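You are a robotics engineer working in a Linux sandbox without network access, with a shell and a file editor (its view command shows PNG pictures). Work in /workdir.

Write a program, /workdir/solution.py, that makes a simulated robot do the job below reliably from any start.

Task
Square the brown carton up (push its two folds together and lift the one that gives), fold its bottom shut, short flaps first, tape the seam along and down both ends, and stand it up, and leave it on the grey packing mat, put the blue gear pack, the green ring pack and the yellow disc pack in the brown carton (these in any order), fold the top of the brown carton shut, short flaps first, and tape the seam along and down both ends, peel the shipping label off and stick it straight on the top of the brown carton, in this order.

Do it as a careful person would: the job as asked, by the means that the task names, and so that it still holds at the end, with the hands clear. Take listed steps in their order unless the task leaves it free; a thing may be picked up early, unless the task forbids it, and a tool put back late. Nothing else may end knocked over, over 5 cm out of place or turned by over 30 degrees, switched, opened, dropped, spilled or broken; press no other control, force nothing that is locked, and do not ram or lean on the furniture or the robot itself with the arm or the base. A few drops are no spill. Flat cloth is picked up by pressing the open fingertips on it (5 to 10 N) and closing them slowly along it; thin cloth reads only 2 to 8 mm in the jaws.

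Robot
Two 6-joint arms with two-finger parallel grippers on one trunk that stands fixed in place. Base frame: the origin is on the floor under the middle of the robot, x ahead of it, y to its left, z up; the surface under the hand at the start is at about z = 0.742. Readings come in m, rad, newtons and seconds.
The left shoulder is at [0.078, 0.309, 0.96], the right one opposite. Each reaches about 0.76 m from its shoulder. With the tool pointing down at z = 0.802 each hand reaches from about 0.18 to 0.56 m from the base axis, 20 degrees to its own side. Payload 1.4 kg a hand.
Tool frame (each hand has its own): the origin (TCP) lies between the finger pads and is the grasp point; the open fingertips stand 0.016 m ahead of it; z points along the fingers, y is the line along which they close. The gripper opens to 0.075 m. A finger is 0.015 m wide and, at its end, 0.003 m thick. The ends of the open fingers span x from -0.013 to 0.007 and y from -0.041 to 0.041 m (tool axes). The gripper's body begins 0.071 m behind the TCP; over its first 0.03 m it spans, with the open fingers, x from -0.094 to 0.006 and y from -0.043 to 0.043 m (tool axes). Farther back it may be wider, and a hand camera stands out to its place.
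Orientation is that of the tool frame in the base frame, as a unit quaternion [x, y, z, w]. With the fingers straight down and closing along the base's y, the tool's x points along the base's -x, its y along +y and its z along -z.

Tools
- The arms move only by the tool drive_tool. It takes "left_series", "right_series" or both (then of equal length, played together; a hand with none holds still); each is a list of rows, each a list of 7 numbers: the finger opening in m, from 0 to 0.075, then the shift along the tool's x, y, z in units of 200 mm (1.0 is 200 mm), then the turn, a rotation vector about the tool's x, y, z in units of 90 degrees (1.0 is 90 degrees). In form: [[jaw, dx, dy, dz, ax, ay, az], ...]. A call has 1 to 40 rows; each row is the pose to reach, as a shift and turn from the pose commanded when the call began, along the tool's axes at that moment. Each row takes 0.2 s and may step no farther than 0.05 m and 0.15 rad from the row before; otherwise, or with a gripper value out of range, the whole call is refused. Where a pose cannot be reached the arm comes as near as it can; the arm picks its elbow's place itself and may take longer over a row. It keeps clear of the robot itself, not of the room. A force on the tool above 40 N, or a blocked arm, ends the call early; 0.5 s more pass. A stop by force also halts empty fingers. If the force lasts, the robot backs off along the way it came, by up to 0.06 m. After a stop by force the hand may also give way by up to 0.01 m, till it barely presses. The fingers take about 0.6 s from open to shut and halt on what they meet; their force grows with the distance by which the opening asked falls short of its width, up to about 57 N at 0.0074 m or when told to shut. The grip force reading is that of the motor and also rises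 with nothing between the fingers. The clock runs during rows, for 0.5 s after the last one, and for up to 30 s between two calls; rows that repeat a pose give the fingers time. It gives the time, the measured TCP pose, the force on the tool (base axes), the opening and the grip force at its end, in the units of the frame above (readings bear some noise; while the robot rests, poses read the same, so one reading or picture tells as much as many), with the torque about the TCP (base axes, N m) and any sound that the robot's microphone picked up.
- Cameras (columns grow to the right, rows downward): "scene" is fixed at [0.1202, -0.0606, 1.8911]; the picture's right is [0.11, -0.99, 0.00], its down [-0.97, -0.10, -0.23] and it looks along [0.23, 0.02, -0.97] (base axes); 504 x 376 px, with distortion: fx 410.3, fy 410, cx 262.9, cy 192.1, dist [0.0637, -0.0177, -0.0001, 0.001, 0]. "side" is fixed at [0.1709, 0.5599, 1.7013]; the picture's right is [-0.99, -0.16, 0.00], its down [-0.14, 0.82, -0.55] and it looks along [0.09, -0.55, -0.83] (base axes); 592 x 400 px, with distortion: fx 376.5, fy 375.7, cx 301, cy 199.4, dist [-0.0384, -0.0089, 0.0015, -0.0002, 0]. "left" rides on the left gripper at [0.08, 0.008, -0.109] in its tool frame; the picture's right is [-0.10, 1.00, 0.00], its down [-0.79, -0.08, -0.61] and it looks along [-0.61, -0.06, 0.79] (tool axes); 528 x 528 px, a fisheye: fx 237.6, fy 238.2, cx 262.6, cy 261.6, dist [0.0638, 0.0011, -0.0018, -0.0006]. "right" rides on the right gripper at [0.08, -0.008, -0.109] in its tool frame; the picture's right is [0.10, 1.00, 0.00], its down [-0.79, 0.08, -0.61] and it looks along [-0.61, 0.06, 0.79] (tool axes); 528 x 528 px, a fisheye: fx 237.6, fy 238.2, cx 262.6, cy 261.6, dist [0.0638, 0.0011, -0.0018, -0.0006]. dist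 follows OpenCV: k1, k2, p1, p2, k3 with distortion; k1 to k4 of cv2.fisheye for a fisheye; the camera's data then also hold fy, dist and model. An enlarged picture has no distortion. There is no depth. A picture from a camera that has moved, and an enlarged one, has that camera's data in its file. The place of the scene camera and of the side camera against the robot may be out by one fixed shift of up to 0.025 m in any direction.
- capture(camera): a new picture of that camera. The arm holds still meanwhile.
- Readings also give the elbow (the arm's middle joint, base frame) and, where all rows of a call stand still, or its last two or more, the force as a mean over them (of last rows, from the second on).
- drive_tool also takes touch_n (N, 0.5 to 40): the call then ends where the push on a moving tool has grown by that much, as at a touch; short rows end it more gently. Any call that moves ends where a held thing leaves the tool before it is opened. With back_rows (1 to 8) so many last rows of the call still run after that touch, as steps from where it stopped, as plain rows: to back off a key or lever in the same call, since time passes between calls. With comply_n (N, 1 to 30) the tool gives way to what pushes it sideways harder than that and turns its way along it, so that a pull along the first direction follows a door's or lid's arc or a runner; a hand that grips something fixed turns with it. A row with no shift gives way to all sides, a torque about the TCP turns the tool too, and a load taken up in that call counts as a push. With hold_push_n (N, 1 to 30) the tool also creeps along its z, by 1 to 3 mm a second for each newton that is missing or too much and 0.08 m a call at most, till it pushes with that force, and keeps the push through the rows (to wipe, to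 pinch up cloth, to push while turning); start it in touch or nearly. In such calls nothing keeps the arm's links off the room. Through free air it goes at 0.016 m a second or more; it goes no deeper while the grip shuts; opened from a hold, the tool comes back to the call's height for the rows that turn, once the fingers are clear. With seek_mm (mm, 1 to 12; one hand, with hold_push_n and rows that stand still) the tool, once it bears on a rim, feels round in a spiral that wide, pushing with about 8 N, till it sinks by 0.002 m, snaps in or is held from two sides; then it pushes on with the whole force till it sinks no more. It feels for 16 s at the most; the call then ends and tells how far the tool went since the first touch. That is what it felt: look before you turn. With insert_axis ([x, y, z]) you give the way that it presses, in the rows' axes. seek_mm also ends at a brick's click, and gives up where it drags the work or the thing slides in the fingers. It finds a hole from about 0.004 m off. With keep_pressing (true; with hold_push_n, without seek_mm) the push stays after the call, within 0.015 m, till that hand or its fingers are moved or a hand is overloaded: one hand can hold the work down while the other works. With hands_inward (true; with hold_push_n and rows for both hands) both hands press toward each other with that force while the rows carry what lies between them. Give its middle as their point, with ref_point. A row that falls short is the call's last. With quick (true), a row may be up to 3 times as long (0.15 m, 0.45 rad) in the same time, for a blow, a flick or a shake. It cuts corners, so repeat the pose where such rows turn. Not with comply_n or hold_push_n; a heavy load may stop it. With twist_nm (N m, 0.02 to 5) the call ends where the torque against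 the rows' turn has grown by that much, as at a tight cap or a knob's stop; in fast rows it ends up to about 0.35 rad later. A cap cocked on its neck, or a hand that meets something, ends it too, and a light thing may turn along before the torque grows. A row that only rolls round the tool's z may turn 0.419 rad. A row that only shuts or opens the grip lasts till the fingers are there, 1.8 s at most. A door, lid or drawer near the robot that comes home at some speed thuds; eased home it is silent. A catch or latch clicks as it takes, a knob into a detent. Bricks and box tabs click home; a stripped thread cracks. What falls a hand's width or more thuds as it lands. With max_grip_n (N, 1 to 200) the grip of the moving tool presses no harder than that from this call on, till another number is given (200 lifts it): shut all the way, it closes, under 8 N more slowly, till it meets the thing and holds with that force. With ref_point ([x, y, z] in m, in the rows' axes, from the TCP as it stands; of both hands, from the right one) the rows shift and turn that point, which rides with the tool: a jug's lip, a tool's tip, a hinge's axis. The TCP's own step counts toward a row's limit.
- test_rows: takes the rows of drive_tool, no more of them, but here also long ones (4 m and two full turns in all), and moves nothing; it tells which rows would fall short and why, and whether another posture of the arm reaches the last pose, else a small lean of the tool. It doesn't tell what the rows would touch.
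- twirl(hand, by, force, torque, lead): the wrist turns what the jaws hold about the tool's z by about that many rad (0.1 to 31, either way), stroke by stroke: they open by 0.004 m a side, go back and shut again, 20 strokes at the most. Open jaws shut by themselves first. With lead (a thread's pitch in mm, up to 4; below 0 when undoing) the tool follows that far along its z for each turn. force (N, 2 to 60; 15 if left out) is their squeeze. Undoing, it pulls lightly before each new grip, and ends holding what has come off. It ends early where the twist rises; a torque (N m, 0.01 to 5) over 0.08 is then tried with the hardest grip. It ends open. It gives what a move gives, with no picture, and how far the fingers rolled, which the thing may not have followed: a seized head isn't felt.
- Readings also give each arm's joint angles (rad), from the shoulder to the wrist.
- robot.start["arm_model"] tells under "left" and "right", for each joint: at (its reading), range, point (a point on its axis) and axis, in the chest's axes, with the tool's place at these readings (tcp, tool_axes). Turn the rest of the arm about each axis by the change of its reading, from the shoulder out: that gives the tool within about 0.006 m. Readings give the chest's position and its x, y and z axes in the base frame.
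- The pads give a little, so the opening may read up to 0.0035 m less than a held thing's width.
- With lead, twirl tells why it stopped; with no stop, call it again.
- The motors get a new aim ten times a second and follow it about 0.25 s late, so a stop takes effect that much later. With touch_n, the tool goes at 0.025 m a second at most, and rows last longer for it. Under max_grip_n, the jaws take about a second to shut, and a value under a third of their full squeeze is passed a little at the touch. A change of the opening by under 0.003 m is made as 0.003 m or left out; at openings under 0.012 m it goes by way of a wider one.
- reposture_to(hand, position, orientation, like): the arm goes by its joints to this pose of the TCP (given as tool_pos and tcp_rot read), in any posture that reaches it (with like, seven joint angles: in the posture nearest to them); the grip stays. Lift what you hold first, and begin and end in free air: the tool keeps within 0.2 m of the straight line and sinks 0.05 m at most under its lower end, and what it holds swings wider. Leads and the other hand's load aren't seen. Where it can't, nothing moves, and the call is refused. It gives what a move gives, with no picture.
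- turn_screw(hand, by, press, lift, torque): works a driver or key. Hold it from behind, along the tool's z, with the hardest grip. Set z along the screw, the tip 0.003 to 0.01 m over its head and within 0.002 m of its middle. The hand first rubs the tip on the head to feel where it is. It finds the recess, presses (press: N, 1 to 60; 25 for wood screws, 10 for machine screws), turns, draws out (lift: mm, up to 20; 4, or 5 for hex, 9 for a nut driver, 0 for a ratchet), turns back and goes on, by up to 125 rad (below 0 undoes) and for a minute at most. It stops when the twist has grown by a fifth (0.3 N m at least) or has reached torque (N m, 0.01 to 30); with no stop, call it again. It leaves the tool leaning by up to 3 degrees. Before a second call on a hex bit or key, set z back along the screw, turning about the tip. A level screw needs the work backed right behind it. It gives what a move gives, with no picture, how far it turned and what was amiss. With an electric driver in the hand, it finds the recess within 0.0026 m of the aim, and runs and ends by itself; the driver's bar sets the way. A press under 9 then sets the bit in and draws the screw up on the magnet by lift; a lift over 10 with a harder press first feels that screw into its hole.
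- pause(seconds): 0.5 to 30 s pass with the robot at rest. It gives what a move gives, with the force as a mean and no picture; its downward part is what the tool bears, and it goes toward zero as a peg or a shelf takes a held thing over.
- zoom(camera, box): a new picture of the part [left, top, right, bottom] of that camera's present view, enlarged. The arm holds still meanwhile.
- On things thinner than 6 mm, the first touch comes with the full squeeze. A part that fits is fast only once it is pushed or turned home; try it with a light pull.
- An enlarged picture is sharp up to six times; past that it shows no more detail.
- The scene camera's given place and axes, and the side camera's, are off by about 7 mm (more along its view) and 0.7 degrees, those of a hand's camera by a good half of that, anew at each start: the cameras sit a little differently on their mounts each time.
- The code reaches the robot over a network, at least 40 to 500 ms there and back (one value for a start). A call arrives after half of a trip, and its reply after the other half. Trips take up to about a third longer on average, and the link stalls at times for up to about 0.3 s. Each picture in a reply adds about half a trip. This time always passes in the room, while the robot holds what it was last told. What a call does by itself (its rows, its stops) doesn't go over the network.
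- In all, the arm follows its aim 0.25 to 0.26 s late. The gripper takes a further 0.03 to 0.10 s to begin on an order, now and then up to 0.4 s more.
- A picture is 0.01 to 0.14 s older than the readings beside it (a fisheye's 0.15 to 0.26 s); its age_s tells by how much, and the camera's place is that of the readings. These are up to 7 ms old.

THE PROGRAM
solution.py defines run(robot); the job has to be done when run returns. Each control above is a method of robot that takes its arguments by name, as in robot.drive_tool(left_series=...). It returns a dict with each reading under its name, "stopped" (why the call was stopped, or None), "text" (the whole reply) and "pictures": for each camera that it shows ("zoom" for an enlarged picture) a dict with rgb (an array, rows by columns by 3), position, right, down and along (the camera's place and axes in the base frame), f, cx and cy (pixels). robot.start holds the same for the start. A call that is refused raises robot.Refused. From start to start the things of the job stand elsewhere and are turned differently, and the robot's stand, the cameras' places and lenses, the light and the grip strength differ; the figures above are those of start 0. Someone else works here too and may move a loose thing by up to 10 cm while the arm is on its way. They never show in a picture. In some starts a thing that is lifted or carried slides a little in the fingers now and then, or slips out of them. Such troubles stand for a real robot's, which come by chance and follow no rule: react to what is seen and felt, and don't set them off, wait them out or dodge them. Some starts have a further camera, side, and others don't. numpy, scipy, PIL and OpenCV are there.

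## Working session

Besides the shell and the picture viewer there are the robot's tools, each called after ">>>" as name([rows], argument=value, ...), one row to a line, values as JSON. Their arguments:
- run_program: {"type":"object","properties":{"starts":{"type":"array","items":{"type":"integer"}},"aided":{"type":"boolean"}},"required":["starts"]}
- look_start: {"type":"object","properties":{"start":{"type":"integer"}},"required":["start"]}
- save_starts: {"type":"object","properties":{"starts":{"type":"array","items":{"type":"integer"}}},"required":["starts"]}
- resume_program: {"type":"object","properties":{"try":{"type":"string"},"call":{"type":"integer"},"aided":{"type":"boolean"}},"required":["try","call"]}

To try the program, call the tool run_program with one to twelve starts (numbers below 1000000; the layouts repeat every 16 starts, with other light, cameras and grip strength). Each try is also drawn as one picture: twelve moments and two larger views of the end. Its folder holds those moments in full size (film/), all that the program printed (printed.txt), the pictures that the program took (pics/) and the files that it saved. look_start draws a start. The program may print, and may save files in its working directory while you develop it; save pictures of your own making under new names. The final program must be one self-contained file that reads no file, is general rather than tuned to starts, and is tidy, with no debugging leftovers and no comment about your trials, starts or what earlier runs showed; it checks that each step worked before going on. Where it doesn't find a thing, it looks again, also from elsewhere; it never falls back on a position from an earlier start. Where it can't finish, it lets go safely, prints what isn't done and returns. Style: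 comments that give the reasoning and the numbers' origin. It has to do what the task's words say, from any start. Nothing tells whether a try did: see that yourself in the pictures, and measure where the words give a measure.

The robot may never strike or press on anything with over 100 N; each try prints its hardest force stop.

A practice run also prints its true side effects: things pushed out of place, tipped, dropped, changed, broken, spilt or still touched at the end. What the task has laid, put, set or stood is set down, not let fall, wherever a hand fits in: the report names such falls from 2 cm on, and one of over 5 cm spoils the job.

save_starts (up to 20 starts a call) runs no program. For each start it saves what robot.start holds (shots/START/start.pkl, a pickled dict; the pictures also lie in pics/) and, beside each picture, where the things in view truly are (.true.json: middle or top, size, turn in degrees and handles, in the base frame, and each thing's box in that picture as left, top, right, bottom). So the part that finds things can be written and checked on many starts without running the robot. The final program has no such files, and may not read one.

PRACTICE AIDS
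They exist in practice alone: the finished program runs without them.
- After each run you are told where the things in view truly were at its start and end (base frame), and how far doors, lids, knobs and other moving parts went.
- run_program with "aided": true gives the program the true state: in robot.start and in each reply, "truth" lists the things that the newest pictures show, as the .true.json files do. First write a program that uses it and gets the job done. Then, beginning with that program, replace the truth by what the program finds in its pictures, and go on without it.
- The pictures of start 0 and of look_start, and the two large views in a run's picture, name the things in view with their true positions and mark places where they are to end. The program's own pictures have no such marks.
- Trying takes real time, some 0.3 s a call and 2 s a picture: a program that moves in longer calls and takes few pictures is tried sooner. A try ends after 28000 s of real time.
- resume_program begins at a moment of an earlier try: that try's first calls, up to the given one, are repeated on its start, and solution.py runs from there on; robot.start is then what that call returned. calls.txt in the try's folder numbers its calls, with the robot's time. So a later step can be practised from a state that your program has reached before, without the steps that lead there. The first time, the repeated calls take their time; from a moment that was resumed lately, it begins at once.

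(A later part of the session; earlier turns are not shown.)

```bash
cd /workdir; mkdir -p tmp; python3 -c "
import pickle, numpy as np, cv2
ims=[]
for s in range(16):
    d=pickle.load(open(f'shots/{s}/start.pkl','rb'))
    print(s, list(d['pictures'].keys()), d['pictures']['scene']['rgb'].shape, d['pictures']['scene']['position'], d['pictures']['scene']['f'], d['left_tool_pos'], d['right_tool_pos'], d['chest position'])
    im=cv2.resize(d['pictures']['scene']['rgb'],(504,376))
    cv2.putText(im,str(s),(10,30),0,1,(255,0,0),2)
    ims.append(im)
for k in range(2):
    M=np.vstack([np.hstack(ims[k*8+i*3:k*8+min(i*3+3,8)]+([np.zeros_like(ims[0])] if i==2 else [])) for i in range(3)])
    cv2.imwrite(f'tmp/m{k}.png',M[:,:,::-1])
"
python3 - <<'E'
import json
for s in range(16):
    T={}
    for c in ['scene','side','left','right']:
        try:
            for t in json.load(open(f'/workdir/shots/{s}/pics/000_{c}.true.json'))['things']: T[t['name']]=t
        except Exception as e: pass
    print(s)
    for n,t in T.items():
        if 'flap' in n : continue
        print('   ',n,{k:v for k,v in t.items() if k not in('name','box','moves','shut_open')})
E
```

```text
0 ['scene', 'right', 'left', 'side'] (376, 504, 3) [ 0.1202 -0.0606  1.8911] 410.3 [0.2762, 0.4396, 0.9503] [0.3241, -0.224, 0.9535] [-0.0, -0.0001, 0.9602]
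1 ['scene', 'right', 'left', 'side'] (376, 504, 3) [0.0691 0.0338 1.8391] 454.6 [0.2924, 0.4117, 0.9509] [0.3361, -0.2101, 0.9536] [0.0, 0.0, 0.96]
2 ['scene', 'right', 'left', 'side'] (376, 504, 3) [ 0.4784 -0.0023  1.8663] 397.2 [0.2939, 0.4, 0.9514] [0.297, -0.2618, 0.9535] [-0.0001, -0.0001, 0.96]
3 ['scene', 'right', 'left', 'side'] (376, 504, 3) [0.7106 0.0276 2.1248] 513.1 [0.3517, 0.1834, 0.9538] [0.3126, -0.1216, 0.9532] [-0.0002, 0.0, 0.9601]
4 ['scene', 'right', 'left', 'side'] (376, 504, 3) [0.3012 0.2791 1.793 ] 429.6 [0.3564, 0.4788, 0.9556] [0.3208, -0.2343, 1.004] [-0.0001, -0.0, 0.96]
5 ['scene', 'right', 'left', 'side'] (376, 504, 3) [ 0.3082 -0.334   1.8644] 513.1 [0.2974, 0.3975, 0.9498] [0.302, -0.2585, 1.0159] [0.0001, -0.0, 0.9601]
6 ['scene', 'right', 'left', 'side'] (376, 504, 3) [0.0385 0.1242 1.872 ] 389.6 [0.2813, 0.4334, 0.9506] [0.3493, -0.1822, 0.954] [0.0, 0.0001, 0.9599]
7 ['scene', 'right', 'left', 'side'] (376, 504, 3) [ 0.3328 -0.2588  1.8485] 444.2 [0.2888, 0.4209, 0.9862] [0.3474, -0.1885, 0.9538] [0.0001, -0.0001, 0.96]
8 ['scene', 'right', 'left', 'side'] (376, 504, 3) [ 0.3803 -0.0275  1.7957] 471.2 [0.3555, 0.1808, 0.9551] [0.3052, -0.1342, 0.9543] [0.0002, -0.0, 0.9601]
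9 ['scene', 'right', 'left', 'side'] (376, 504, 3) [ 0.4606 -0.1746  1.8787] 305.0 [0.2549, 0.4661, 0.9917] [0.3045, -0.1359, 0.9541] [0.0001, -0.0, 0.96]
10 ['scene', 'right', 'left', 'side'] (376, 504, 3) [ 0.5205 -0.2821  1.7697] 340.3 [0.2934, 0.1573, 1.0164] [0.317, -0.1006, 0.9544] [0.0, 0.0002, 0.96]
11 ['scene', 'right', 'left', 'side'] (376, 504, 3) [ 0.6047 -0.0559  1.7619] 479.9 [0.2619, 0.0825, 0.9988] [0.3432, -0.1976, 0.9532] [0.0002, 0.0, 0.9599]
12 ['scene', 'right', 'left', 'side'] (376, 504, 3) [ 0.7012 -0.126   1.891 ] 404.3 [0.2843, 0.4274, 0.9507] [0.3349, -0.2101, 0.9758] [0.0001, 0.0, 0.9602]
13 ['scene', 'right', 'left', 'side'] (376, 504, 3) [ 0.4691 -0.3114  2.1314] 505.8 [0.3029, 0.1411, 1.0077] [0.3085, -0.1248, 0.9959] [-0.0, -0.0001, 0.9598]
14 ['scene', 'right', 'left', 'side'] (376, 504, 3) [0.0344 0.1027 2.0061] 513.1 [0.2748, 0.0001, 0.9564] [0.3288, -0.2986, 0.9902] [0.0003, 0.0001, 0.9598]
15 ['scene', 'right', 'left', 'side'] (376, 504, 3) [0.3147 0.0555 2.1606] 487.8 [0.3136, 0.125, 0.9536] [0.3322, -0.2128, 0.9543] [0.0001, -0.0001, 0.9599]
0
    brown carton {'centre': [0.372, -0.163, 0.744], 'size': [0.22, 0.101, 0.004], 'yaw': -104.0, 'tilt': 0, 'foot_top_z': [0.742, 0.745]}
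    grey packing mat {'top': [0.385, -0.25, 0.742], 'size': [0.42, 0.31], 'yaw': -90.0}
    blue gear pack {'centre': [0.348, 0.047, 0.754], 'size': [0.092, 0.048, 0.028], 'yaw': -89.0, 'tilt': 0, 'foot_top_z': [0.74, 0.768]}
    brown carton inside {'top': [0.328, -0.152, 0.82], 'size': [0.208, 0.138], 'yaw': -104.0}
    green ring pack {'centre': [0.223, 0.098, 0.755], 'size': [0.094, 0.048, 0.03], 'yaw': -176.0, 'tilt': 0, 'foot_top_z': [0.74, 0.77]}
    yellow disc pack {'centre': [0.422, 0.076, 0.754], 'size': [0.05, 0.05, 0.028], 'yaw': -21.0, 'tilt': 0, 'foot_top_z': [0.74, 0.768]}
    shipping label {'centre': [0.505, 0.128, 0.815], 'size': [0.072, 0.046, 0.0], 'yaw': -121.0, 'tilt': 0, 'foot_top_z': [0.815, 0.816]}
    brown carton back wall {'centre': [0.335, -0.309, 0.753], 'axis': [-0.97, 0.25, 0.0], 'pivot': [0.308, -0.415, 0.751], 'now': 178.0}
    brown carton left wall {'centre': [0.38, -0.129, 0.75], 'axis': [-0.97, 0.25, 0.0], 'pivot': [0.362, -0.202, 0.751], 'now': 2.0}
    red tape gun {'centre': [0.369, -0.591, 0.769], 'size': [0.307, 0.125, 0.058], 'yaw': 10.0, 'tilt': 0, 'foot_top_z': [0.74, 0.798], 'handles': [[0.28, -0.624, 0.769]]}
1
    brown carton {'centre': [0.435, -0.225, 0.744], 'size': [0.22, 0.101, 0.004], 'yaw': -90.0, 'tilt': 0, 'foot_top_z': [0.742, 0.745]}
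    grey packing mat {'top': [0.435, -0.3, 0.742], 'size': [0.42, 0.31], 'yaw': -90.0}
    blue gear pack {'centre': [0.414, 0.178, 0.754], 'size': [0.092, 0.048, 0.028], 'yaw': -4.0, 'tilt': 0, 'foot_top_z': [0.74, 0.768]}
    brown carton inside {'top': [0.39, -0.225, 0.82], 'size': [0.208, 0.138], 'yaw': -90.0}
    green ring pack {'centre': [0.258, 0.004, 0.755], 'size': [0.094, 0.048, 0.03], 'yaw': 6.0, 'tilt': 0, 'foot_top_z': [0.74, 0.77]}
    yellow disc pack {'centre': [0.422, 0.077, 0.754], 'size': [0.05, 0.05, 0.028], 'yaw': 147.0, 'tilt': 0, 'foot_top_z': [0.74, 0.768]}
    shipping label {'centre': [0.531, 0.01, 0.815], 'size': [0.072, 0.046, 0.0], 'yaw': -90.0, 'tilt': 0, 'foot_top_z': [0.815, 0.816]}
    brown carton left wall {'centre': [0.435, -0.19, 0.75], 'axis': [-1.0, 0.0, 0.0], 'pivot': [0.435, -0.265, 0.751], 'now': 2.0}
    brown carton back wall {'centre': [0.435, -0.375, 0.753], 'axis': [-1.0, 0.0, 0.0], 'pivot': [0.435, -0.485, 0.751], 'now': 178.0}
    label feeder {'centre': [0.591, 0.01, 0.777], 'size': [0.12, 0.118, 0.075], 'yaw': -90.0, 'tilt': 0, 'foot_top_z': [0.74, 0.815]}
2
    brown carton {'centre': [0.45, -0.28, 0.744], 'size': [0.22, 0.101, 0.004], 'yaw': -101.0, 'tilt': 0, 'foot_top_z': [0.742, 0.745]}
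    grey packing mat {'top': [0.385, -0.3, 0.742], 'size': [0.42, 0.31], 'yaw': -90.0}
    blue gear pack {'centre': [0.442, -0.063, 0.755], 'size': [0.092, 0.048, 0.028], 'yaw': -12.0, 'tilt': 2, 'foot_top_z': [0.74, 0.77]}
    brown carton inside {'top': [0.406, -0.272, 0.82], 'size': [0.208, 0.138], 'yaw': -101.0}
    green ring pack {'centre': [0.429, 0.231, 0.755], 'size': [0.094, 0.048, 0.03], 'yaw': 88.0, 'tilt': 0, 'foot_top_z': [0.74, 0.77]}
    yellow disc pack {'centre': [0.406, 0.057, 0.754], 'size': [0.05, 0.05, 0.028], 'yaw': 133.0, 'tilt': 0, 'foot_top_z': [0.74, 0.768]}
    shipping label {'centre': [0.552, -0.006, 0.815], 'size': [0.072, 0.046, 0.0], 'yaw': -116.0, 'tilt': 0, 'foot_top_z': [0.815, 0.816]}
    brown carton left wall {'centre': [0.457, -0.246, 0.75], 'axis': [-0.98, 0.19, 0.0], 'pivot': [0.442, -0.319, 0.751], 'now': 2.0}
    brown carton back wall {'centre': [0.421, -0.427, 0.753], 'axis': [-0.98, 0.19, 0.0], 'pivot': [0.4, -0.535, 0.751], 'now': 178.0}
    brown carton right wall {'centre': [0.415, -0.462, 0.746], 'axis': [-0.98, 0.19, 0.0], 'pivot': [0.429, -0.388, 0.745], 'now': 2.0}
3
    brown carton {'centre': [0.476, -0.088, 0.744], 'size': [0.22, 0.101, 0.004], 'yaw': -76.0, 'tilt': 0, 'foot_top_z': [0.742, 0.745]}
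    grey packing mat {'top': [0.485, -0.2, 0.742], 'size': [0.42, 0.31], 'yaw': -90.0}
    blue gear pack {'centre': [0.498, 0.085, 0.754], 'size': [0.092, 0.048, 0.028], 'yaw': -175.0, 'tilt': 0, 'foot_top_z': [0.74, 0.768]}
    brown carton inside {'top': [0.432, -0.099, 0.82], 'size': [0.208, 0.138], 'yaw': -76.0}
    green ring pack {'centre': [0.328, 0.078, 0.755], 'size': [0.094, 0.048, 0.03], 'yaw': 153.0, 'tilt': 0, 'foot_top_z': [0.74, 0.77]}
    yellow disc pack {'centre': [0.386, 0.29, 0.754], 'size': [0.05, 0.05, 0.028], 'yaw': -104.0, 'tilt': 0, 'foot_top_z': [0.74, 0.768]}
    shipping label {'centre': [0.665, 0.059, 0.815], 'size': [0.072, 0.046, 0.0], 'yaw': -75.0, 'tilt': 0, 'foot_top_z': [0.815, 0.816]}
    brown carton left wall {'centre': [0.467, -0.054, 0.75], 'axis': [-0.97, -0.24, 0.0], 'pivot': [0.485, -0.127, 0.751], 'now': 2.0}
    brown carton back wall {'centre': [0.511, -0.234, 0.753], 'axis': [-0.97, -0.24, 0.0], 'pivot': [0.537, -0.341, 0.751], 'now': 178.0}
    label feeder {'centre': [0.723, 0.074, 0.777], 'size': [0.12, 0.118, 0.075], 'yaw': -75.0, 'tilt': 0, 'foot_top_z': [0.74, 0.815]}
4
    brown carton {'centre': [0.564, -0.257, 0.744], 'size': [0.22, 0.101, 0.004], 'yaw': -126.0, 'tilt': 0, 'foot_top_z': [0.742, 0.745]}
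    grey packing mat {'top': [0.585, -0.25, 0.742], 'size': [0.42, 0.31], 'yaw': -90.0}
    blue gear pack {'centre': [0.452, 0.23, 0.754], 'size': [0.092, 0.048, 0.028], 'yaw': -51.0, 'tilt': 0, 'foot_top_z': [0.74, 0.768]}
    brown carton inside {'top': [0.528, -0.231, 0.82], 'size': [0.208, 0.138], 'yaw': -126.0}
    green ring pack {'centre': [0.476, 0.001, 0.756], 'size': [0.094, 0.048, 0.03], 'yaw': 156.0, 'tilt': 1, 'foot_top_z': [0.74, 0.772]}
    yellow disc pack {'centre': [0.484, 0.089, 0.754], 'size': [0.05, 0.05, 0.028], 'yaw': 75.0, 'tilt': 0, 'foot_top_z': [0.74, 0.768]}
    shipping label {'centre': [0.686, 0.073, 0.815], 'size': [0.072, 0.046, 0.0], 'yaw': -78.0, 'tilt': 0, 'foot_top_z': [0.815, 0.816]}
    brown carton back wall {'centre': [0.477, -0.379, 0.753], 'axis': [-0.81, 0.58, 0.0], 'pivot': [0.413, -0.468, 0.751], 'now': 178.0}
    brown carton right wall {'centre': [0.456, -0.408, 0.746], 'axis': [-0.81, 0.58, 0.0], 'pivot': [0.5, -0.347, 0.745], 'now': 2.0}
    brown carton left wall {'centre': [0.585, -0.229, 0.75], 'axis': [-0.81, 0.58, 0.0], 'pivot': [0.541, -0.29, 0.751], 'now': 2.0}
5
    brown carton {'centre': [0.535, -0.275, 0.744], 'size': [0.22, 0.101, 0.004], 'yaw': -90.0, 'tilt': 0, 'foot_top_z': [0.742, 0.745]}
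    grey packing mat {'top': [0.535, -0.35, 0.742], 'size': [0.42, 0.31], 'yaw': -90.0}
    blue gear pack {'centre': [0.576, -0.059, 0.754], 'size': [0.092, 0.048, 0.028], 'yaw': 70.0, 'tilt': 0, 'foot_top_z': [0.74, 0.768]}
    brown carton inside {'top': [0.49, -0.275, 0.82], 'size': [0.208, 0.138], 'yaw': -90.0}
    green ring pack {'centre': [0.374, -0.03, 0.755], 'size': [0.094, 0.048, 0.03], 'yaw': 34.0, 'tilt': 0, 'foot_top_z': [0.74, 0.77]}
    yellow disc pack {'centre': [0.514, 0.106, 0.754], 'size': [0.05, 0.05, 0.028], 'yaw': 22.0, 'tilt': 0, 'foot_top_z': [0.74, 0.768]}
    shipping label {'centre': [0.631, -0.04, 0.815], 'size': [0.072, 0.046, 0.0], 'yaw': -90.0, 'tilt': 0, 'foot_top_z': [0.815, 0.816]}
    brown carton left wall {'centre': [0.535, -0.24, 0.75], 'axis': [-1.0, 0.0, 0.0], 'pivot': [0.535, -0.315, 0.751], 'now': 2.0}
    brown carton back wall {'centre': [0.535, -0.425, 0.753], 'axis': [-1.0, 0.0, 0.0], 'pivot': [0.535, -0.535, 0.751], 'now': 178.0}
    brown carton right wall {'centre': [0.535, -0.46, 0.746], 'axis': [-1.0, 0.0, 0.0], 'pivot': [0.535, -0.385, 0.745], 'now': 2.0}
6
    grey packing mat {'top': [0.385, -0.25, 0.742], 'size': [0.42, 0.31], 'yaw': -90.0}
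    blue gear pack {'centre': [0.365, 0.194, 0.754], 'size': [0.092, 0.048, 0.028], 'yaw': -23.0, 'tilt': 0, 'foot_top_z': [0.74, 0.768]}
    brown carton inside {'top': [0.38, -0.178, 0.82], 'size': [0.208, 0.138], 'yaw': -172.0}
    green ring pack {'centre': [0.233, 0.035, 0.755], 'size': [0.094, 0.048, 0.03], 'yaw': -68.0, 'tilt': 0, 'foot_top_z': [0.74, 0.77]}
    yellow disc pack {'centre': [0.452, 0.069, 0.754], 'size': [0.05, 0.05, 0.028], 'yaw': 3.0, 'tilt': 0, 'foot_top_z': [0.74, 0.768]}
    shipping label {'centre': [0.55, 0.064, 0.815], 'size': [0.072, 0.046, 0.0], 'yaw': -101.0, 'tilt': 0, 'foot_top_z': [0.815, 0.816]}
    brown carton left wall {'centre': [0.42, -0.217, 0.75], 'axis': [-0.13, 0.99, 0.0], 'pivot': [0.346, -0.227, 0.751], 'now': 2.0}
    brown carton back wall {'centre': [0.237, -0.242, 0.753], 'axis': [-0.13, 0.99, 0.0], 'pivot': [0.128, -0.257, 0.751], 'now': 178.0}
    label feeder {'centre': [0.609, 0.052, 0.777], 'size': [0.12, 0.118, 0.075], 'yaw': -101.0, 'tilt': 0, 'foot_top_z': [0.74, 0.815]}
7
    brown carton {'centre': [0.526, -0.276, 0.744], 'size': [0.22, 0.101, 0.004], 'yaw': -77.0, 'tilt': 0, 'foot_top_z': [0.742, 0.745]}
    grey packing mat {'top': [0.585, -0.3, 0.742], 'size': [0.42, 0.31], 'yaw': -90.0}
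    blue gear pack {'centre': [0.556, 0.147, 0.754], 'size': [0.092, 0.048, 0.028], 'yaw': 41.0, 'tilt': 0, 'foot_top_z': [0.74, 0.768]}
    brown carton inside {'top': [0.483, -0.286, 0.82], 'size': [0.208, 0.138], 'yaw': -77.0}
    green ring pack {'centre': [0.411, 0.105, 0.755], 'size': [0.094, 0.048, 0.03], 'yaw': -96.0, 'tilt': 0, 'foot_top_z': [0.74, 0.77]}
    yellow disc pack {'centre': [0.506, -0.044, 0.754], 'size': [0.05, 0.05, 0.028], 'yaw': 150.0, 'tilt': 0, 'foot_top_z': [0.74, 0.768]}
    shipping label {'centre': [0.747, 0.015, 0.815], 'size': [0.072, 0.046, 0.0], 'yaw': -85.0, 'tilt': 0, 'foot_top_z': [0.815, 0.816]}
    brown carton left wall {'centre': [0.518, -0.242, 0.75], 'axis': [-0.97, -0.22, 0.0], 'pivot': [0.535, -0.315, 0.751], 'now': 2.0}
    brown carton back wall {'centre': [0.56, -0.422, 0.753], 'axis': [-0.97, -0.22, 0.0], 'pivot': [0.584, -0.529, 0.751], 'now': 178.0}
8
    brown carton {'centre': [0.385, -0.125, 0.744], 'size': [0.22, 0.101, 0.004], 'yaw': -90.0, 'tilt': 0, 'foot_top_z': [0.742, 0.745]}
    grey packing mat {'top': [0.385, -0.2, 0.742], 'size': [0.42, 0.31], 'yaw': -90.0}
    blue gear pack {'centre': [0.391, 0.185, 0.754], 'size': [0.092, 0.048, 0.028], 'yaw': 66.0, 'tilt': 0, 'foot_top_z': [0.74, 0.768]}
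    brown carton inside {'top': [0.34, -0.125, 0.82], 'size': [0.208, 0.138], 'yaw': -90.0}
    green ring pack {'centre': [0.282, 0.074, 0.755], 'size': [0.094, 0.048, 0.03], 'yaw': 126.0, 'tilt': 0, 'foot_top_z': [0.74, 0.77]}
    yellow disc pack {'centre': [0.48, 0.23, 0.754], 'size': [0.05, 0.05, 0.028], 'yaw': 78.0, 'tilt': 0, 'foot_top_z': [0.74, 0.768]}
    shipping label {'centre': [0.481, 0.11, 0.815], 'size': [0.072, 0.046, 0.0], 'yaw': -90.0, 'tilt': 0, 'foot_top_z': [0.815, 0.816]}
    brown carton left wall {'centre': [0.385, -0.09, 0.75], 'axis': [-1.0, 0.0, 0.0], 'pivot': [0.385, -0.165, 0.751], 'now': 2.0}
    brown carton back wall {'centre': [0.385, -0.275, 0.753], 'axis': [-1.0, 0.0, 0.0], 'pivot': [0.385, -0.385, 0.751], 'now': 178.0}
    label feeder {'centre': [0.541, 0.11, 0.777], 'size': [0.12, 0.118, 0.075], 'yaw': -90.0, 'tilt': 0, 'foot_top_z': [0.74, 0.815]}
9
    brown carton {'centre': [0.424, -0.124, 0.744], 'size': [0.22, 0.101, 0.004], 'yaw': -101.0, 'tilt': 0, 'foot_top_z': [0.742, 0.745]}
    grey packing mat {'top': [0.435, -0.25, 0.742], 'size': [0.42, 0.31], 'yaw': -90.0}
    blue gear pack {'centre': [0.388, 0.226, 0.754], 'size': [0.092, 0.048, 0.028], 'yaw': 88.0, 'tilt': 0, 'foot_top_z': [0.74, 0.768]}
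    brown carton inside {'top': [0.381, -0.115, 0.82], 'size': [0.208, 0.138], 'yaw': -101.0}
    green ring pack {'centre': [0.467, 0.17, 0.755], 'size': [0.094, 0.048, 0.03], 'yaw': -90.0, 'tilt': 0, 'foot_top_z': [0.74, 0.77]}
    yellow disc pack {'centre': [0.546, 0.175, 0.754], 'size': [0.05, 0.05, 0.028], 'yaw': 166.0, 'tilt': 0, 'foot_top_z': [0.74, 0.768]}
    shipping label {'centre': [0.531, 0.06, 0.815], 'size': [0.072, 0.046, 0.0], 'yaw': -90.0, 'tilt': 0, 'foot_top_z': [0.815, 0.816]}
    brown carton left wall {'centre': [0.431, -0.089, 0.75], 'axis': [-0.98, 0.19, 0.0], 'pivot': [0.417, -0.163, 0.751], 'now': 2.0}
    brown carton back wall {'centre': [0.396, -0.271, 0.753], 'axis': [-0.98, 0.19, 0.0], 'pivot': [0.375, -0.379, 0.751], 'now': 178.0}
    brown carton right wall {'centre': [0.389, -0.305, 0.746], 'axis': [-0.98, 0.19, 0.0], 'pivot': [0.404, -0.232, 0.745], 'now': 2.0}
10
    grey packing mat {'top': [0.485, -0.15, 0.742], 'size': [0.42, 0.31], 'yaw': -90.0}
    blue gear pack {'centre': [0.482, 0.146, 0.754], 'size': [0.092, 0.048, 0.028], 'yaw': -116.0, 'tilt': 0, 'foot_top_z': [0.74, 0.768]}
    brown carton inside {'top': [0.46, -0.128, 0.82], 'size': [0.208, 0.138], 'yaw': -92.0}
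    green ring pack {'centre': [0.344, 0.148, 0.755], 'size': [0.094, 0.048, 0.03], 'yaw': -24.0, 'tilt': 0, 'foot_top_z': [0.74, 0.77]}
    yellow disc pack {'centre': [0.433, 0.242, 0.754], 'size': [0.05, 0.05, 0.028], 'yaw': -89.0, 'tilt': 0, 'foot_top_z': [0.74, 0.768]}
    shipping label {'centre': [0.655, 0.084, 0.815], 'size': [0.072, 0.046, 0.0], 'yaw': -103.0, 'tilt': 0, 'foot_top_z': [0.815, 0.816]}
    brown carton left wall {'centre': [0.506, -0.095, 0.75], 'axis': [-1.0, 0.04, 0.0], 'pivot': [0.503, -0.17, 0.751], 'now': 2.0}
    brown carton back wall {'centre': [0.498, -0.28, 0.753], 'axis': [-1.0, 0.04, 0.0], 'pivot': [0.493, -0.39, 0.751], 'now': 178.0}
    brown carton right wall {'centre': [0.497, -0.315, 0.746], 'axis': [-1.0, 0.04, 0.0], 'pivot': [0.5, -0.24, 0.745], 'now': 2.0}
11
    grey packing mat {'top': [0.435, -0.25, 0.742], 'size': [0.42, 0.31], 'yaw': -90.0}
    blue gear pack {'centre': [0.463, 0.026, 0.754], 'size': [0.092, 0.048, 0.028], 'yaw': 147.0, 'tilt': 0, 'foot_top_z': [0.74, 0.768]}
    brown carton inside {'top': [0.39, -0.175, 0.82], 'size': [0.208, 0.138], 'yaw': -90.0}
    green ring pack {'centre': [0.295, 0.127, 0.755], 'size': [0.094, 0.048, 0.03], 'yaw': 146.0, 'tilt': 0, 'foot_top_z': [0.74, 0.77]}
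    yellow disc pack {'centre': [0.442, 0.16, 0.754], 'size': [0.05, 0.05, 0.028], 'yaw': -160.0, 'tilt': 0, 'foot_top_z': [0.74, 0.768]}
    shipping label {'centre': [0.531, 0.06, 0.815], 'size': [0.072, 0.046, 0.0], 'yaw': -90.0, 'tilt': 0, 'foot_top_z': [0.815, 0.816]}
    brown carton left wall {'centre': [0.435, -0.14, 0.75], 'axis': [-1.0, 0.0, 0.0], 'pivot': [0.435, -0.215, 0.751], 'now': 2.0}
    brown carton back wall {'centre': [0.435, -0.325, 0.753], 'axis': [-1.0, 0.0, 0.0], 'pivot': [0.435, -0.435, 0.751], 'now': 178.0}
    brown carton right wall {'centre': [0.435, -0.36, 0.746], 'axis': [-1.0, 0.0, 0.0], 'pivot': [0.435, -0.285, 0.745], 'now': 2.0}
12
    brown carton {'centre': [0.498, -0.217, 0.744], 'size': [0.22, 0.101, 0.004], 'yaw': -96.0, 'tilt': 0, 'foot_top_z': [0.742, 0.745]}
    grey packing mat {'top': [0.485, -0.25, 0.742], 'size': [0.42, 0.31], 'yaw': -90.0}
    blue gear pack {'centre': [0.542, 0.076, 0.754], 'size': [0.092, 0.048, 0.028], 'yaw': -101.0, 'tilt': 0, 'foot_top_z': [0.74, 0.768]}
    brown carton inside {'top': [0.454, -0.212, 0.82], 'size': [0.208, 0.138], 'yaw': -96.0}
    green ring pack {'centre': [0.363, 0.034, 0.755], 'size': [0.094, 0.048, 0.03], 'yaw': 170.0, 'tilt': 0, 'foot_top_z': [0.74, 0.77]}
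    yellow disc pack {'centre': [0.438, 0.191, 0.754], 'size': [0.05, 0.05, 0.028], 'yaw': 176.0, 'tilt': 0, 'foot_top_z': [0.74, 0.768]}
    shipping label {'centre': [0.657, -0.007, 0.815], 'size': [0.072, 0.046, 0.0], 'yaw': -94.0, 'tilt': 0, 'foot_top_z': [0.815, 0.816]}
    brown carton left wall {'centre': [0.501, -0.182, 0.75], 'axis': [-1.0, 0.1, 0.0], 'pivot': [0.494, -0.256, 0.751], 'now': 2.0}
    brown carton back wall {'centre': [0.483, -0.366, 0.753], 'axis': [-1.0, 0.1, 0.0], 'pivot': [0.472, -0.475, 0.751], 'now': 178.0}
    brown carton right wall {'centre': [0.48, -0.401, 0.746], 'axis': [-1.0, 0.1, 0.0], 'pivot': [0.487, -0.326, 0.745], 'now': 2.0}
13
    brown carton {'centre': [0.42, -0.147, 0.744], 'size': [0.22, 0.101, 0.004], 'yaw': -59.0, 'tilt': 0, 'foot_top_z': [0.742, 0.745]}
    grey packing mat {'top': [0.485, -0.2, 0.742], 'size': [0.42, 0.31], 'yaw': -90.0}
    blue gear pack {'centre': [0.314, 0.051, 0.754], 'size': [0.092, 0.048, 0.028], 'yaw': -2.0, 'tilt': 0, 'foot_top_z': [0.74, 0.768]}
    brown carton inside {'top': [0.382, -0.17, 0.82], 'size': [0.208, 0.138], 'yaw': -59.0}
    green ring pack {'centre': [0.345, 0.146, 0.755], 'size': [0.094, 0.048, 0.03], 'yaw': 172.0, 'tilt': 0, 'foot_top_z': [0.74, 0.77]}
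    yellow disc pack {'centre': [0.505, 0.108, 0.754], 'size': [0.05, 0.05, 0.028], 'yaw': 177.0, 'tilt': 0, 'foot_top_z': [0.74, 0.768]}
    shipping label {'centre': [0.577, 0.144, 0.815], 'size': [0.072, 0.046, 0.0], 'yaw': -62.0, 'tilt': 0, 'foot_top_z': [0.815, 0.816]}
    brown carton left wall {'centre': [0.402, -0.117, 0.75], 'axis': [-0.86, -0.52, 0.0], 'pivot': [0.441, -0.181, 0.751], 'now': 2.0}
    brown carton back wall {'centre': [0.498, -0.276, 0.753], 'axis': [-0.86, -0.52, 0.0], 'pivot': [0.554, -0.37, 0.751], 'now': 178.0}
    label feeder {'centre': [0.63, 0.172, 0.777], 'size': [0.12, 0.118, 0.075], 'yaw': -62.0, 'tilt': 0, 'foot_top_z': [0.74, 0.815]}
14
    brown carton {'centre': [0.341, -0.294, 0.744], 'size': [0.22, 0.101, 0.004], 'yaw': -84.0, 'tilt': 0, 'foot_top_z': [0.742, 0.745]}
    grey packing mat {'top': [0.385, -0.3, 0.742], 'size': [0.42, 0.31], 'yaw': -90.0}
    blue gear pack {'centre': [0.426, 0.098, 0.754], 'size': [0.092, 0.048, 0.028], 'yaw': -161.0, 'tilt': 0, 'foot_top_z': [0.74, 0.768]}
    brown carton inside {'top': [0.296, -0.298, 0.82], 'size': [0.208, 0.138], 'yaw': -84.0}
    green ring pack {'centre': [0.241, -0.043, 0.755], 'size': [0.094, 0.048, 0.03], 'yaw': -4.0, 'tilt': 0, 'foot_top_z': [0.74, 0.77]}
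    yellow disc pack {'centre': [0.315, 0.092, 0.754], 'size': [0.05, 0.05, 0.028], 'yaw': 27.0, 'tilt': 0, 'foot_top_z': [0.74, 0.768]}
    shipping label {'centre': [0.527, -0.027, 0.815], 'size': [0.072, 0.046, 0.0], 'yaw': -61.0, 'tilt': 0, 'foot_top_z': [0.815, 0.816]}
    brown carton left wall {'centre': [0.337, -0.259, 0.75], 'axis': [-0.99, -0.1, 0.0], 'pivot': [0.345, -0.333, 0.751], 'now': 2.0}
    brown carton back wall {'centre': [0.356, -0.443, 0.753], 'axis': [-0.99, -0.1, 0.0], 'pivot': [0.367, -0.552, 0.751], 'now': 178.0}
    brown carton right wall {'centre': [0.359, -0.478, 0.746], 'axis': [-0.99, -0.1, 0.0], 'pivot': [0.352, -0.403, 0.745], 'now': 2.0}
15
    grey packing mat {'top': [0.385, -0.25, 0.742], 'size': [0.42, 0.31], 'yaw': -90.0}
    blue gear pack {'centre': [0.421, 0.026, 0.754], 'size': [0.092, 0.048, 0.028], 'yaw': -21.0, 'tilt': 0, 'foot_top_z': [0.74, 0.768]}
    brown carton inside {'top': [0.383, -0.174, 0.82], 'size': [0.208, 0.138], 'yaw': -117.0}
    green ring pack {'centre': [0.493, 0.206, 0.755], 'size': [0.094, 0.048, 0.03], 'yaw': 77.0, 'tilt': 0, 'foot_top_z': [0.74, 0.77]}
    yellow disc pack {'centre': [0.277, 0.13, 0.754], 'size': [0.05, 0.05, 0.028], 'yaw': 139.0, 'tilt': 0, 'foot_top_z': [0.74, 0.768]}
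    shipping label {'centre': [0.585, -0.022, 0.815], 'size': [0.072, 0.046, 0.0], 'yaw': -65.0, 'tilt': 0, 'foot_top_z': [0.815, 0.816]}
    brown carton back wall {'centre': [0.356, -0.328, 0.753], 'axis': [-0.89, 0.45, 0.0], 'pivot': [0.306, -0.426, 0.751], 'now': 178.0}
    brown carton left wall {'centre': [0.439, -0.163, 0.75], 'axis': [-0.89, 0.45, 0.0], 'pivot': [0.405, -0.23, 0.751], 'now': 2.0}
    brown carton right wall {'centre': [0.34, -0.359, 0.746], 'axis': [-0.89, 0.45, 0.0], 'pivot': [0.374, -0.292, 0.745], 'now': 2.0}
```

View /workdir/tmp/m0.png

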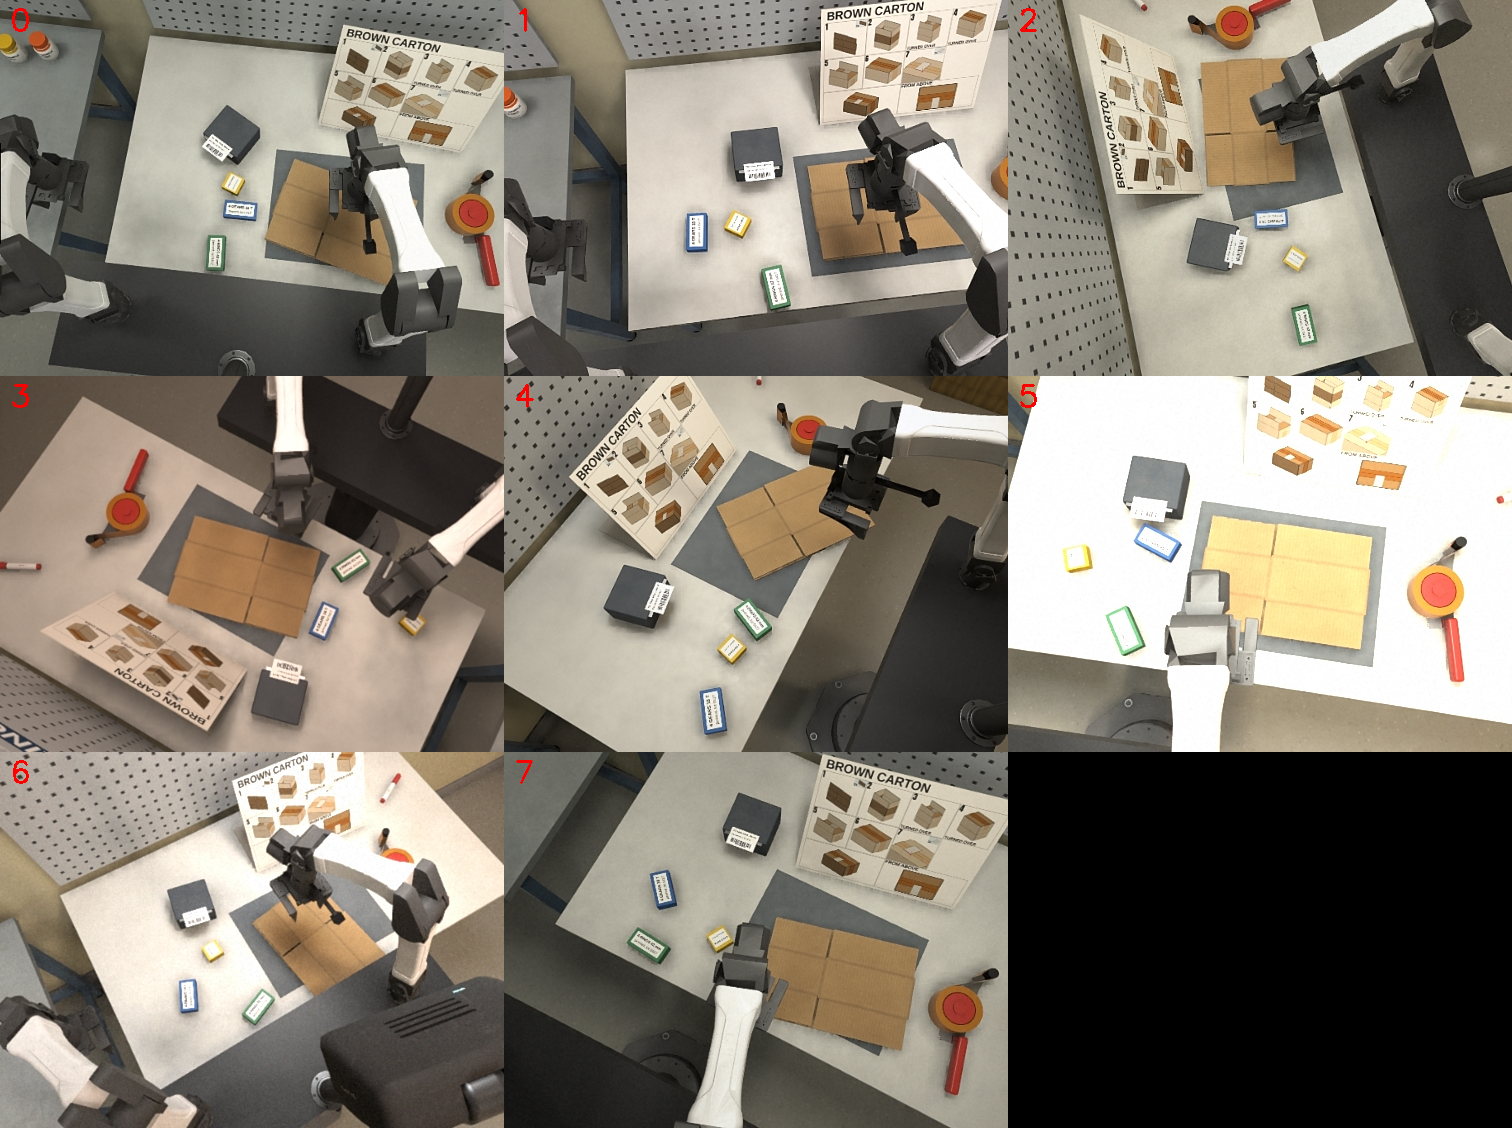

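View /workdir/tmp/m1.png

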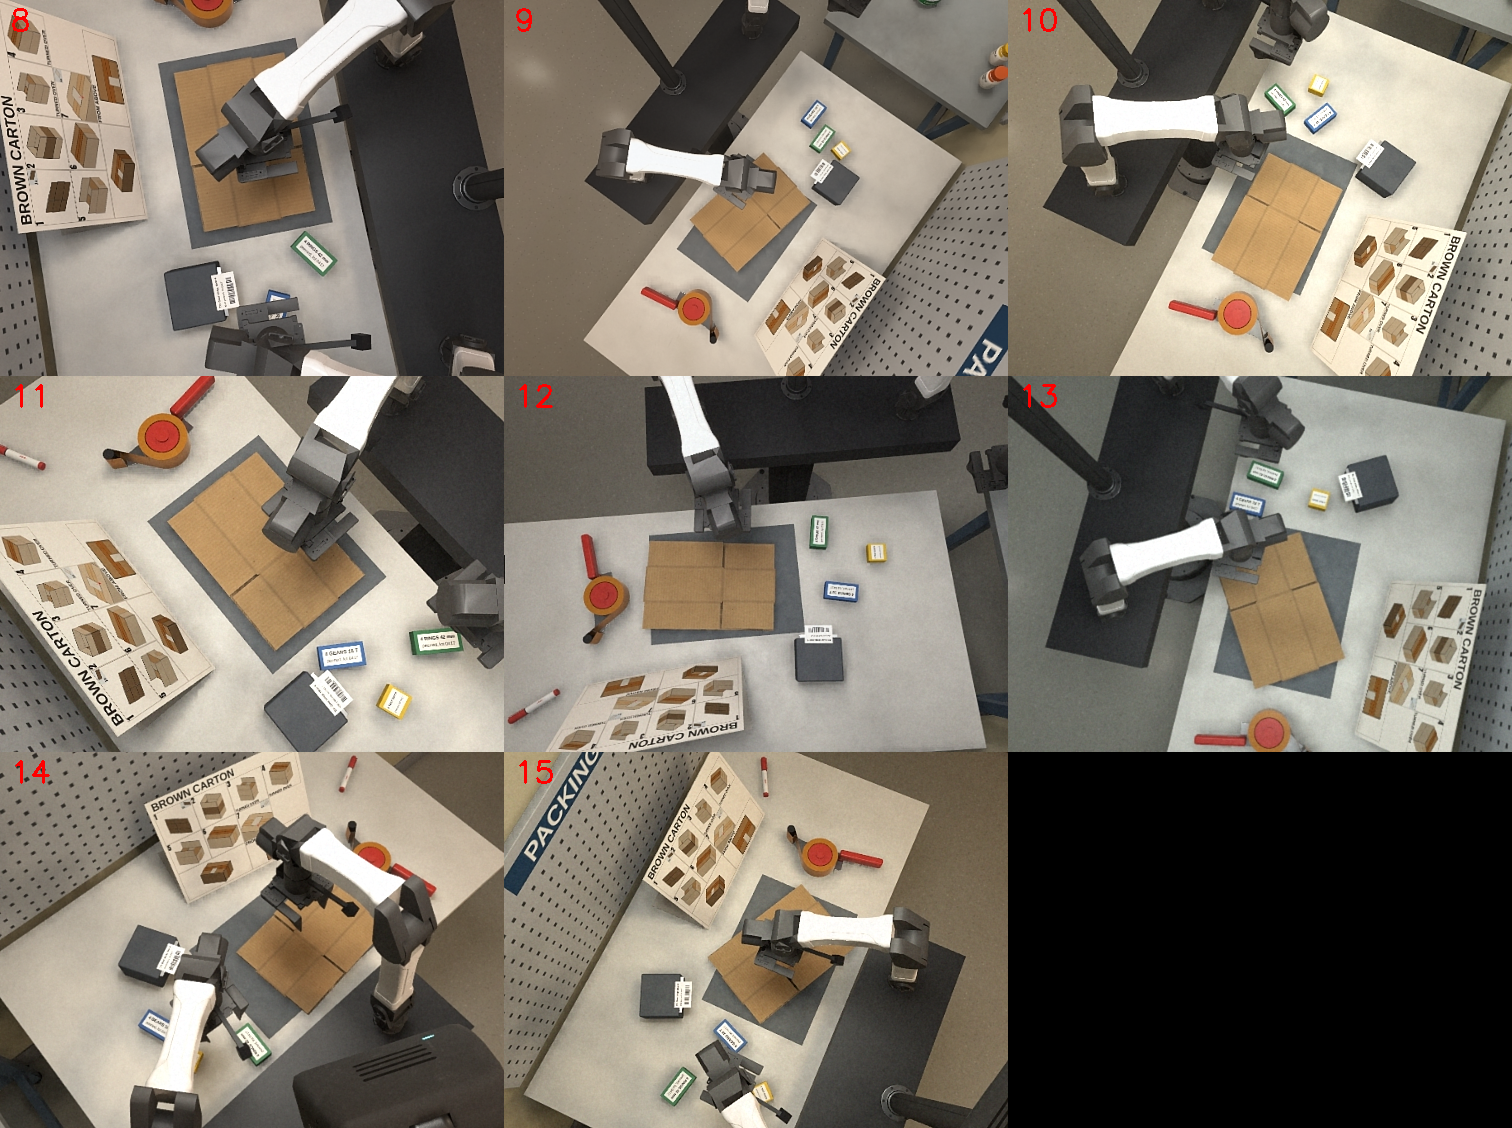

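```bash
cd /workdir; cat > solution.py <<'E'
import numpy as np
def run(robot):
    print([m for m in dir(robot) if not m.startswith('_')])
    print(robot.start.keys())
    print(robot.start.get('truth'))
    r=robot.zoom(camera='scene', box=[310,0,480,127]); print(r['text']); print({k:(v if k!='rgb' else v.shape) for k,v in r['pictures']['zoom'].items()})
    r=robot.zoom(camera='scene', box=[310,0,400,67])
    r=robot.zoom(camera='scene', box=[390,0,480,67])
    r=robot.zoom(camera='scene', box=[310,60,400,127])
    r=robot.zoom(camera='scene', box=[390,60,480,127])
    r=robot.zoom(camera='scene', box=[210,120,295,184])
    r=robot.capture(camera='side')
    print(r.keys())
    r=robot.drive_tool(right_series=[[0.075,0,-0.2*(i+1),0,0,0,0] for i in range(8)])
    print(r['text'], r.keys(), r['pictures'].keys())
    r=robot.capture(camera='right')
    r=robot.zoom(camera='right', box=[130,30,400,300])
    r=robot.test_rows(right_series=[[0.075,0,-0.2*(i+1),0,0,0,0] for i in range(8)])
    print(r)
E
```

```text
(no output)
```

>>> run_program(starts=[1], aided=true)

```text
start 1: the program ran to its end; ended at 3 s after 11 calls; force stops 0; side effects: none; picture: runs/002_start1/film.png
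truly, at the start (base frame, m): brown carton middle [0.435, -0.225, 0.744], turned -90.0 degrees; grey packing mat top [0.435, -0.3, 0.742], turned -90.0 degrees; blue gear pack middle [0.414, 0.178, 0.754], turned -4.0 degrees; brown carton inside top [0.39, -0.225, 0.82], turned -90.0 degrees; green ring pack middle [0.258, 0.004, 0.755], turned 6.0 degrees; yellow disc pack middle [0.422, 0.077, 0.754], turned 147.0 degrees; shipping label middle [0.531, 0.01, 0.815], turned -90.0 degrees; brown carton left bottom flap middle [0.35, -0.19, 0.75], turned to 0.0 degrees (shut 90.0, open 0.0); brown carton front bottom flap middle [0.346, -0.225, 0.744], turned to 0.0 degrees (shut 90.0, open 0.0); brown carton left wall middle [0.435, -0.19, 0.75], turned to 2.0 degrees (shut 90.0, open 0.0); brown carton back bottom flap middle [0.346, -0.375, 0.753], turned to 0.0 degrees (shut 90.0, open 0.0); brown carton left top flap middle [0.52, -0.19, 0.75], turned to 0.0 degrees (shut 90.0, open 0.0); brown carton back wall middle [0.435, -0.375, 0.753], turned to 178.0 degrees (shut 90.0, open 0.0); brown carton front top flap middle [0.524, -0.225, 0.744], turned to 0.0 degrees (shut 90.0, open 0.0); brown carton back top flap middle [0.524, -0.375, 0.753], turned to 0.0 degrees (shut 90.0, open 0.0); label feeder middle [0.591, 0.01, 0.777], turned -90.0 degrees
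truly, at the end (base frame, m): brown carton middle [0.435, -0.225, 0.744], turned -90.0 degrees; grey packing mat top [0.435, -0.3, 0.742], turned -90.0 degrees; blue gear pack middle [0.414, 0.178, 0.754], turned -4.0 degrees; brown carton inside top [0.39, -0.225, 0.82], turned -90.0 degrees; green ring pack middle [0.258, 0.004, 0.755], turned 6.0 degrees; yellow disc pack middle [0.422, 0.077, 0.754], turned 147.0 degrees; shipping label middle [0.531, 0.01, 0.815], turned -90.0 degrees; red tape gun middle [0.419, -0.641, 0.769], turned 10.0 degrees; brown carton right bottom flap middle [0.35, -0.41, 0.746], turned to -0.0 degrees (shut 90.0, open 0.0); brown carton back bottom flap middle [0.346, -0.375, 0.753], turned to 0.0 degrees (shut 90.0, open 0.0); brown carton right wall middle [0.435, -0.41, 0.746], turned to 2.0 degrees (shut 90.0, open 0.0); brown carton back wall middle [0.435, -0.375, 0.753], turned to 178.0 degrees (shut 90.0, open 0.0); brown carton right top flap middle [0.52, -0.41, 0.746], turned to -0.0 degrees (shut 90.0, open 0.0); brown carton back top flap middle [0.524, -0.375, 0.753], turned to 0.0 degrees (shut 90.0, open 0.0); brown carton front bottom flap middle [0.346, -0.225, 0.744], turned to 0.0 degrees (shut 90.0, open 0.0); brown carton left bottom flap middle [0.35, -0.19, 0.75], turned to 0.0 degrees (shut 90.0, open 0.0)
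truly, parts that move: brown carton left bottom flap turns from 90 (shut) to 0 (open) degrees: 0 at the start, 0 to 0 on the way, 0 at the end; brown carton front bottom flap turns from 90 (shut) to 0 (open) degrees: 0 at the start, 0 to 0 on the way, 0 at the end; brown carton left wall turns from 90 (shut) to 0 (open) degrees: 2 at the start, 2 to 2 on the way, 2 at the end; brown carton back bottom flap turns from 90 (shut) to 0 (open) degrees: 0 at the start, 0 to 0 on the way, 0 at the end; brown carton left top flap turns from 90 (shut) to 0 (open) degrees: 0 at the start, 0 to 0 on the way, 0 at the end; brown carton back wall turns from 90 (shut) to 0 (open) degrees: 178 at the start, 178 to 178 on the way, 178 at the end; brown carton front top flap turns from 90 (shut) to 0 (open) degrees: 0 at the start, 0 to 0 on the way, 0 at the end; brown carton back top flap turns from 90 (shut) to 0 (open) degrees: 0 at the start, 0 to 0 on the way, 0 at the end
ilt': 0, 'foot_top_z': [0.74, 0.768]}, {'name': 'brown carton inside', 'top': [0.39, -0.225, 0.82], 'size': [0.208, 0.138], 'yaw': -90.0}, {'name': 'green ring pack', 'centre': [0.258, 0.004, 0.755], 'size': [0.094, 0.048, 0.03], 'yaw': 6.0, 'tilt': 0, 'foot_top_z': [0.74, 0.77]}, {'name': 'yellow disc pack', 'centre': [0.422, 0.077, 0.754], 'size': [0.05, 0.05, 0.028], 'yaw': 147.0, 'tilt': 0, 'foot_top_z': [0.74, 0.768]}, {'name': 'shipping label', 'centre': [0.531, 0.01, 0.815], 'size': [0.072, 0.046, 0.0], 'yaw': -90.0, 'tilt': 0, 'foot_top_z': [0.815, 0.816]}, {'name': 'red tape gun', 'centre': [0.419, -0.641, 0.769], 'size': [0.307, 0.125, 0.058], 'yaw': 10.0, 'tilt': 0, 'foot_top_z': [0.74, 0.798], 'handles': [[0.33, -0.674, 0.769]]}, {'name': 'brown carton right bottom flap', 'centre': [0.35, -0.41, 0.746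], 'handles': [[0.32, -0.386, 0.746]], 'moves': 'turns', 'axis': [0.0, 1.0, -0.03], 'pivot': [0.388, -0.41, 0.746], 'now': -0.0, 'shut_open': [90.0, 0.0]}, {'name': 'brown carton back bottom flap', 'centre': [0.346, -0.375, 0.753], 'handles': [[0.316, -0.411, 0.753]], 'moves': 'turns', 'axis': [0.0, -1.0, 0.0], 'pivot': [0.384, -0.375, 0.753], 'now': 0.0, 'shut_open': [90.0, 0.0]}, {'name': 'brown carton right wall', 'centre': [0.435, -0.41, 0.746], 'moves': 'turns', 'axis': [-1.0, 0.0, 0.0], 'pivot': [0.435, -0.335, 0.745], 'now': 2.0, 'shut_open': [90.0, 0.0]}, {'name': 'brown carton back wall', 'centre': [0.435, -0.375, 0.753], 'moves': 'turns', 'axis': [-1.0, 0.0, 0.0], 'pivot': [0.435, -0.485, 0.751], 'now': 178.0, 'shut_open': [90.0, 0.0]}, {'name': 'brown carton right top flap', 'centre': [0.52, -0.41, 0.746], 'handles': [[0.55, -0.41, 0.746]], 'moves': 'turns', 'axis': [0.0, -1.0, 0.03], 'pivot': [0.482, -0.41, 0.746], 'now': -0.0, 'shut_open': [90.0, 0.0]}, {'name': 'brown carton back top flap', 'centre': [0.524, -0.375, 0.753], 'handles': [[0.554, -0.375, 0.753]], 'moves': 'turns', 'axis': [0.0, 1.0, 0.0], 'pivot': [0.486, -0.375, 0.753], 'now': 0.0, 'shut_open': [90.0, 0.0]}, {'name': 'brown carton front bottom flap', 'centre': [0.346, -0.225, 0.744], 'handles': [[0.316, -0.189, 0.744]], 'moves': 'turns', 'axis': [0.0, 1.0, 0.0], 'pivot': [0.384, -0.225, 0.744], 'now': 0.0, 'shut_open': [90.0, 0.0]}, {'name': 'brown carton left bottom flap', 'centre': [0.35, -0.19, 0.75], 'handles': [[0.32, -0.214, 0.751]], 'moves': 'turns', 'axis': [0.0, -1.0, 0.03], 'pivot': [0.388, -0.19, 0.75], 'now': 0.0, 'shut_open': [90.0, 0.0]}], 'pictures': {}}
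```

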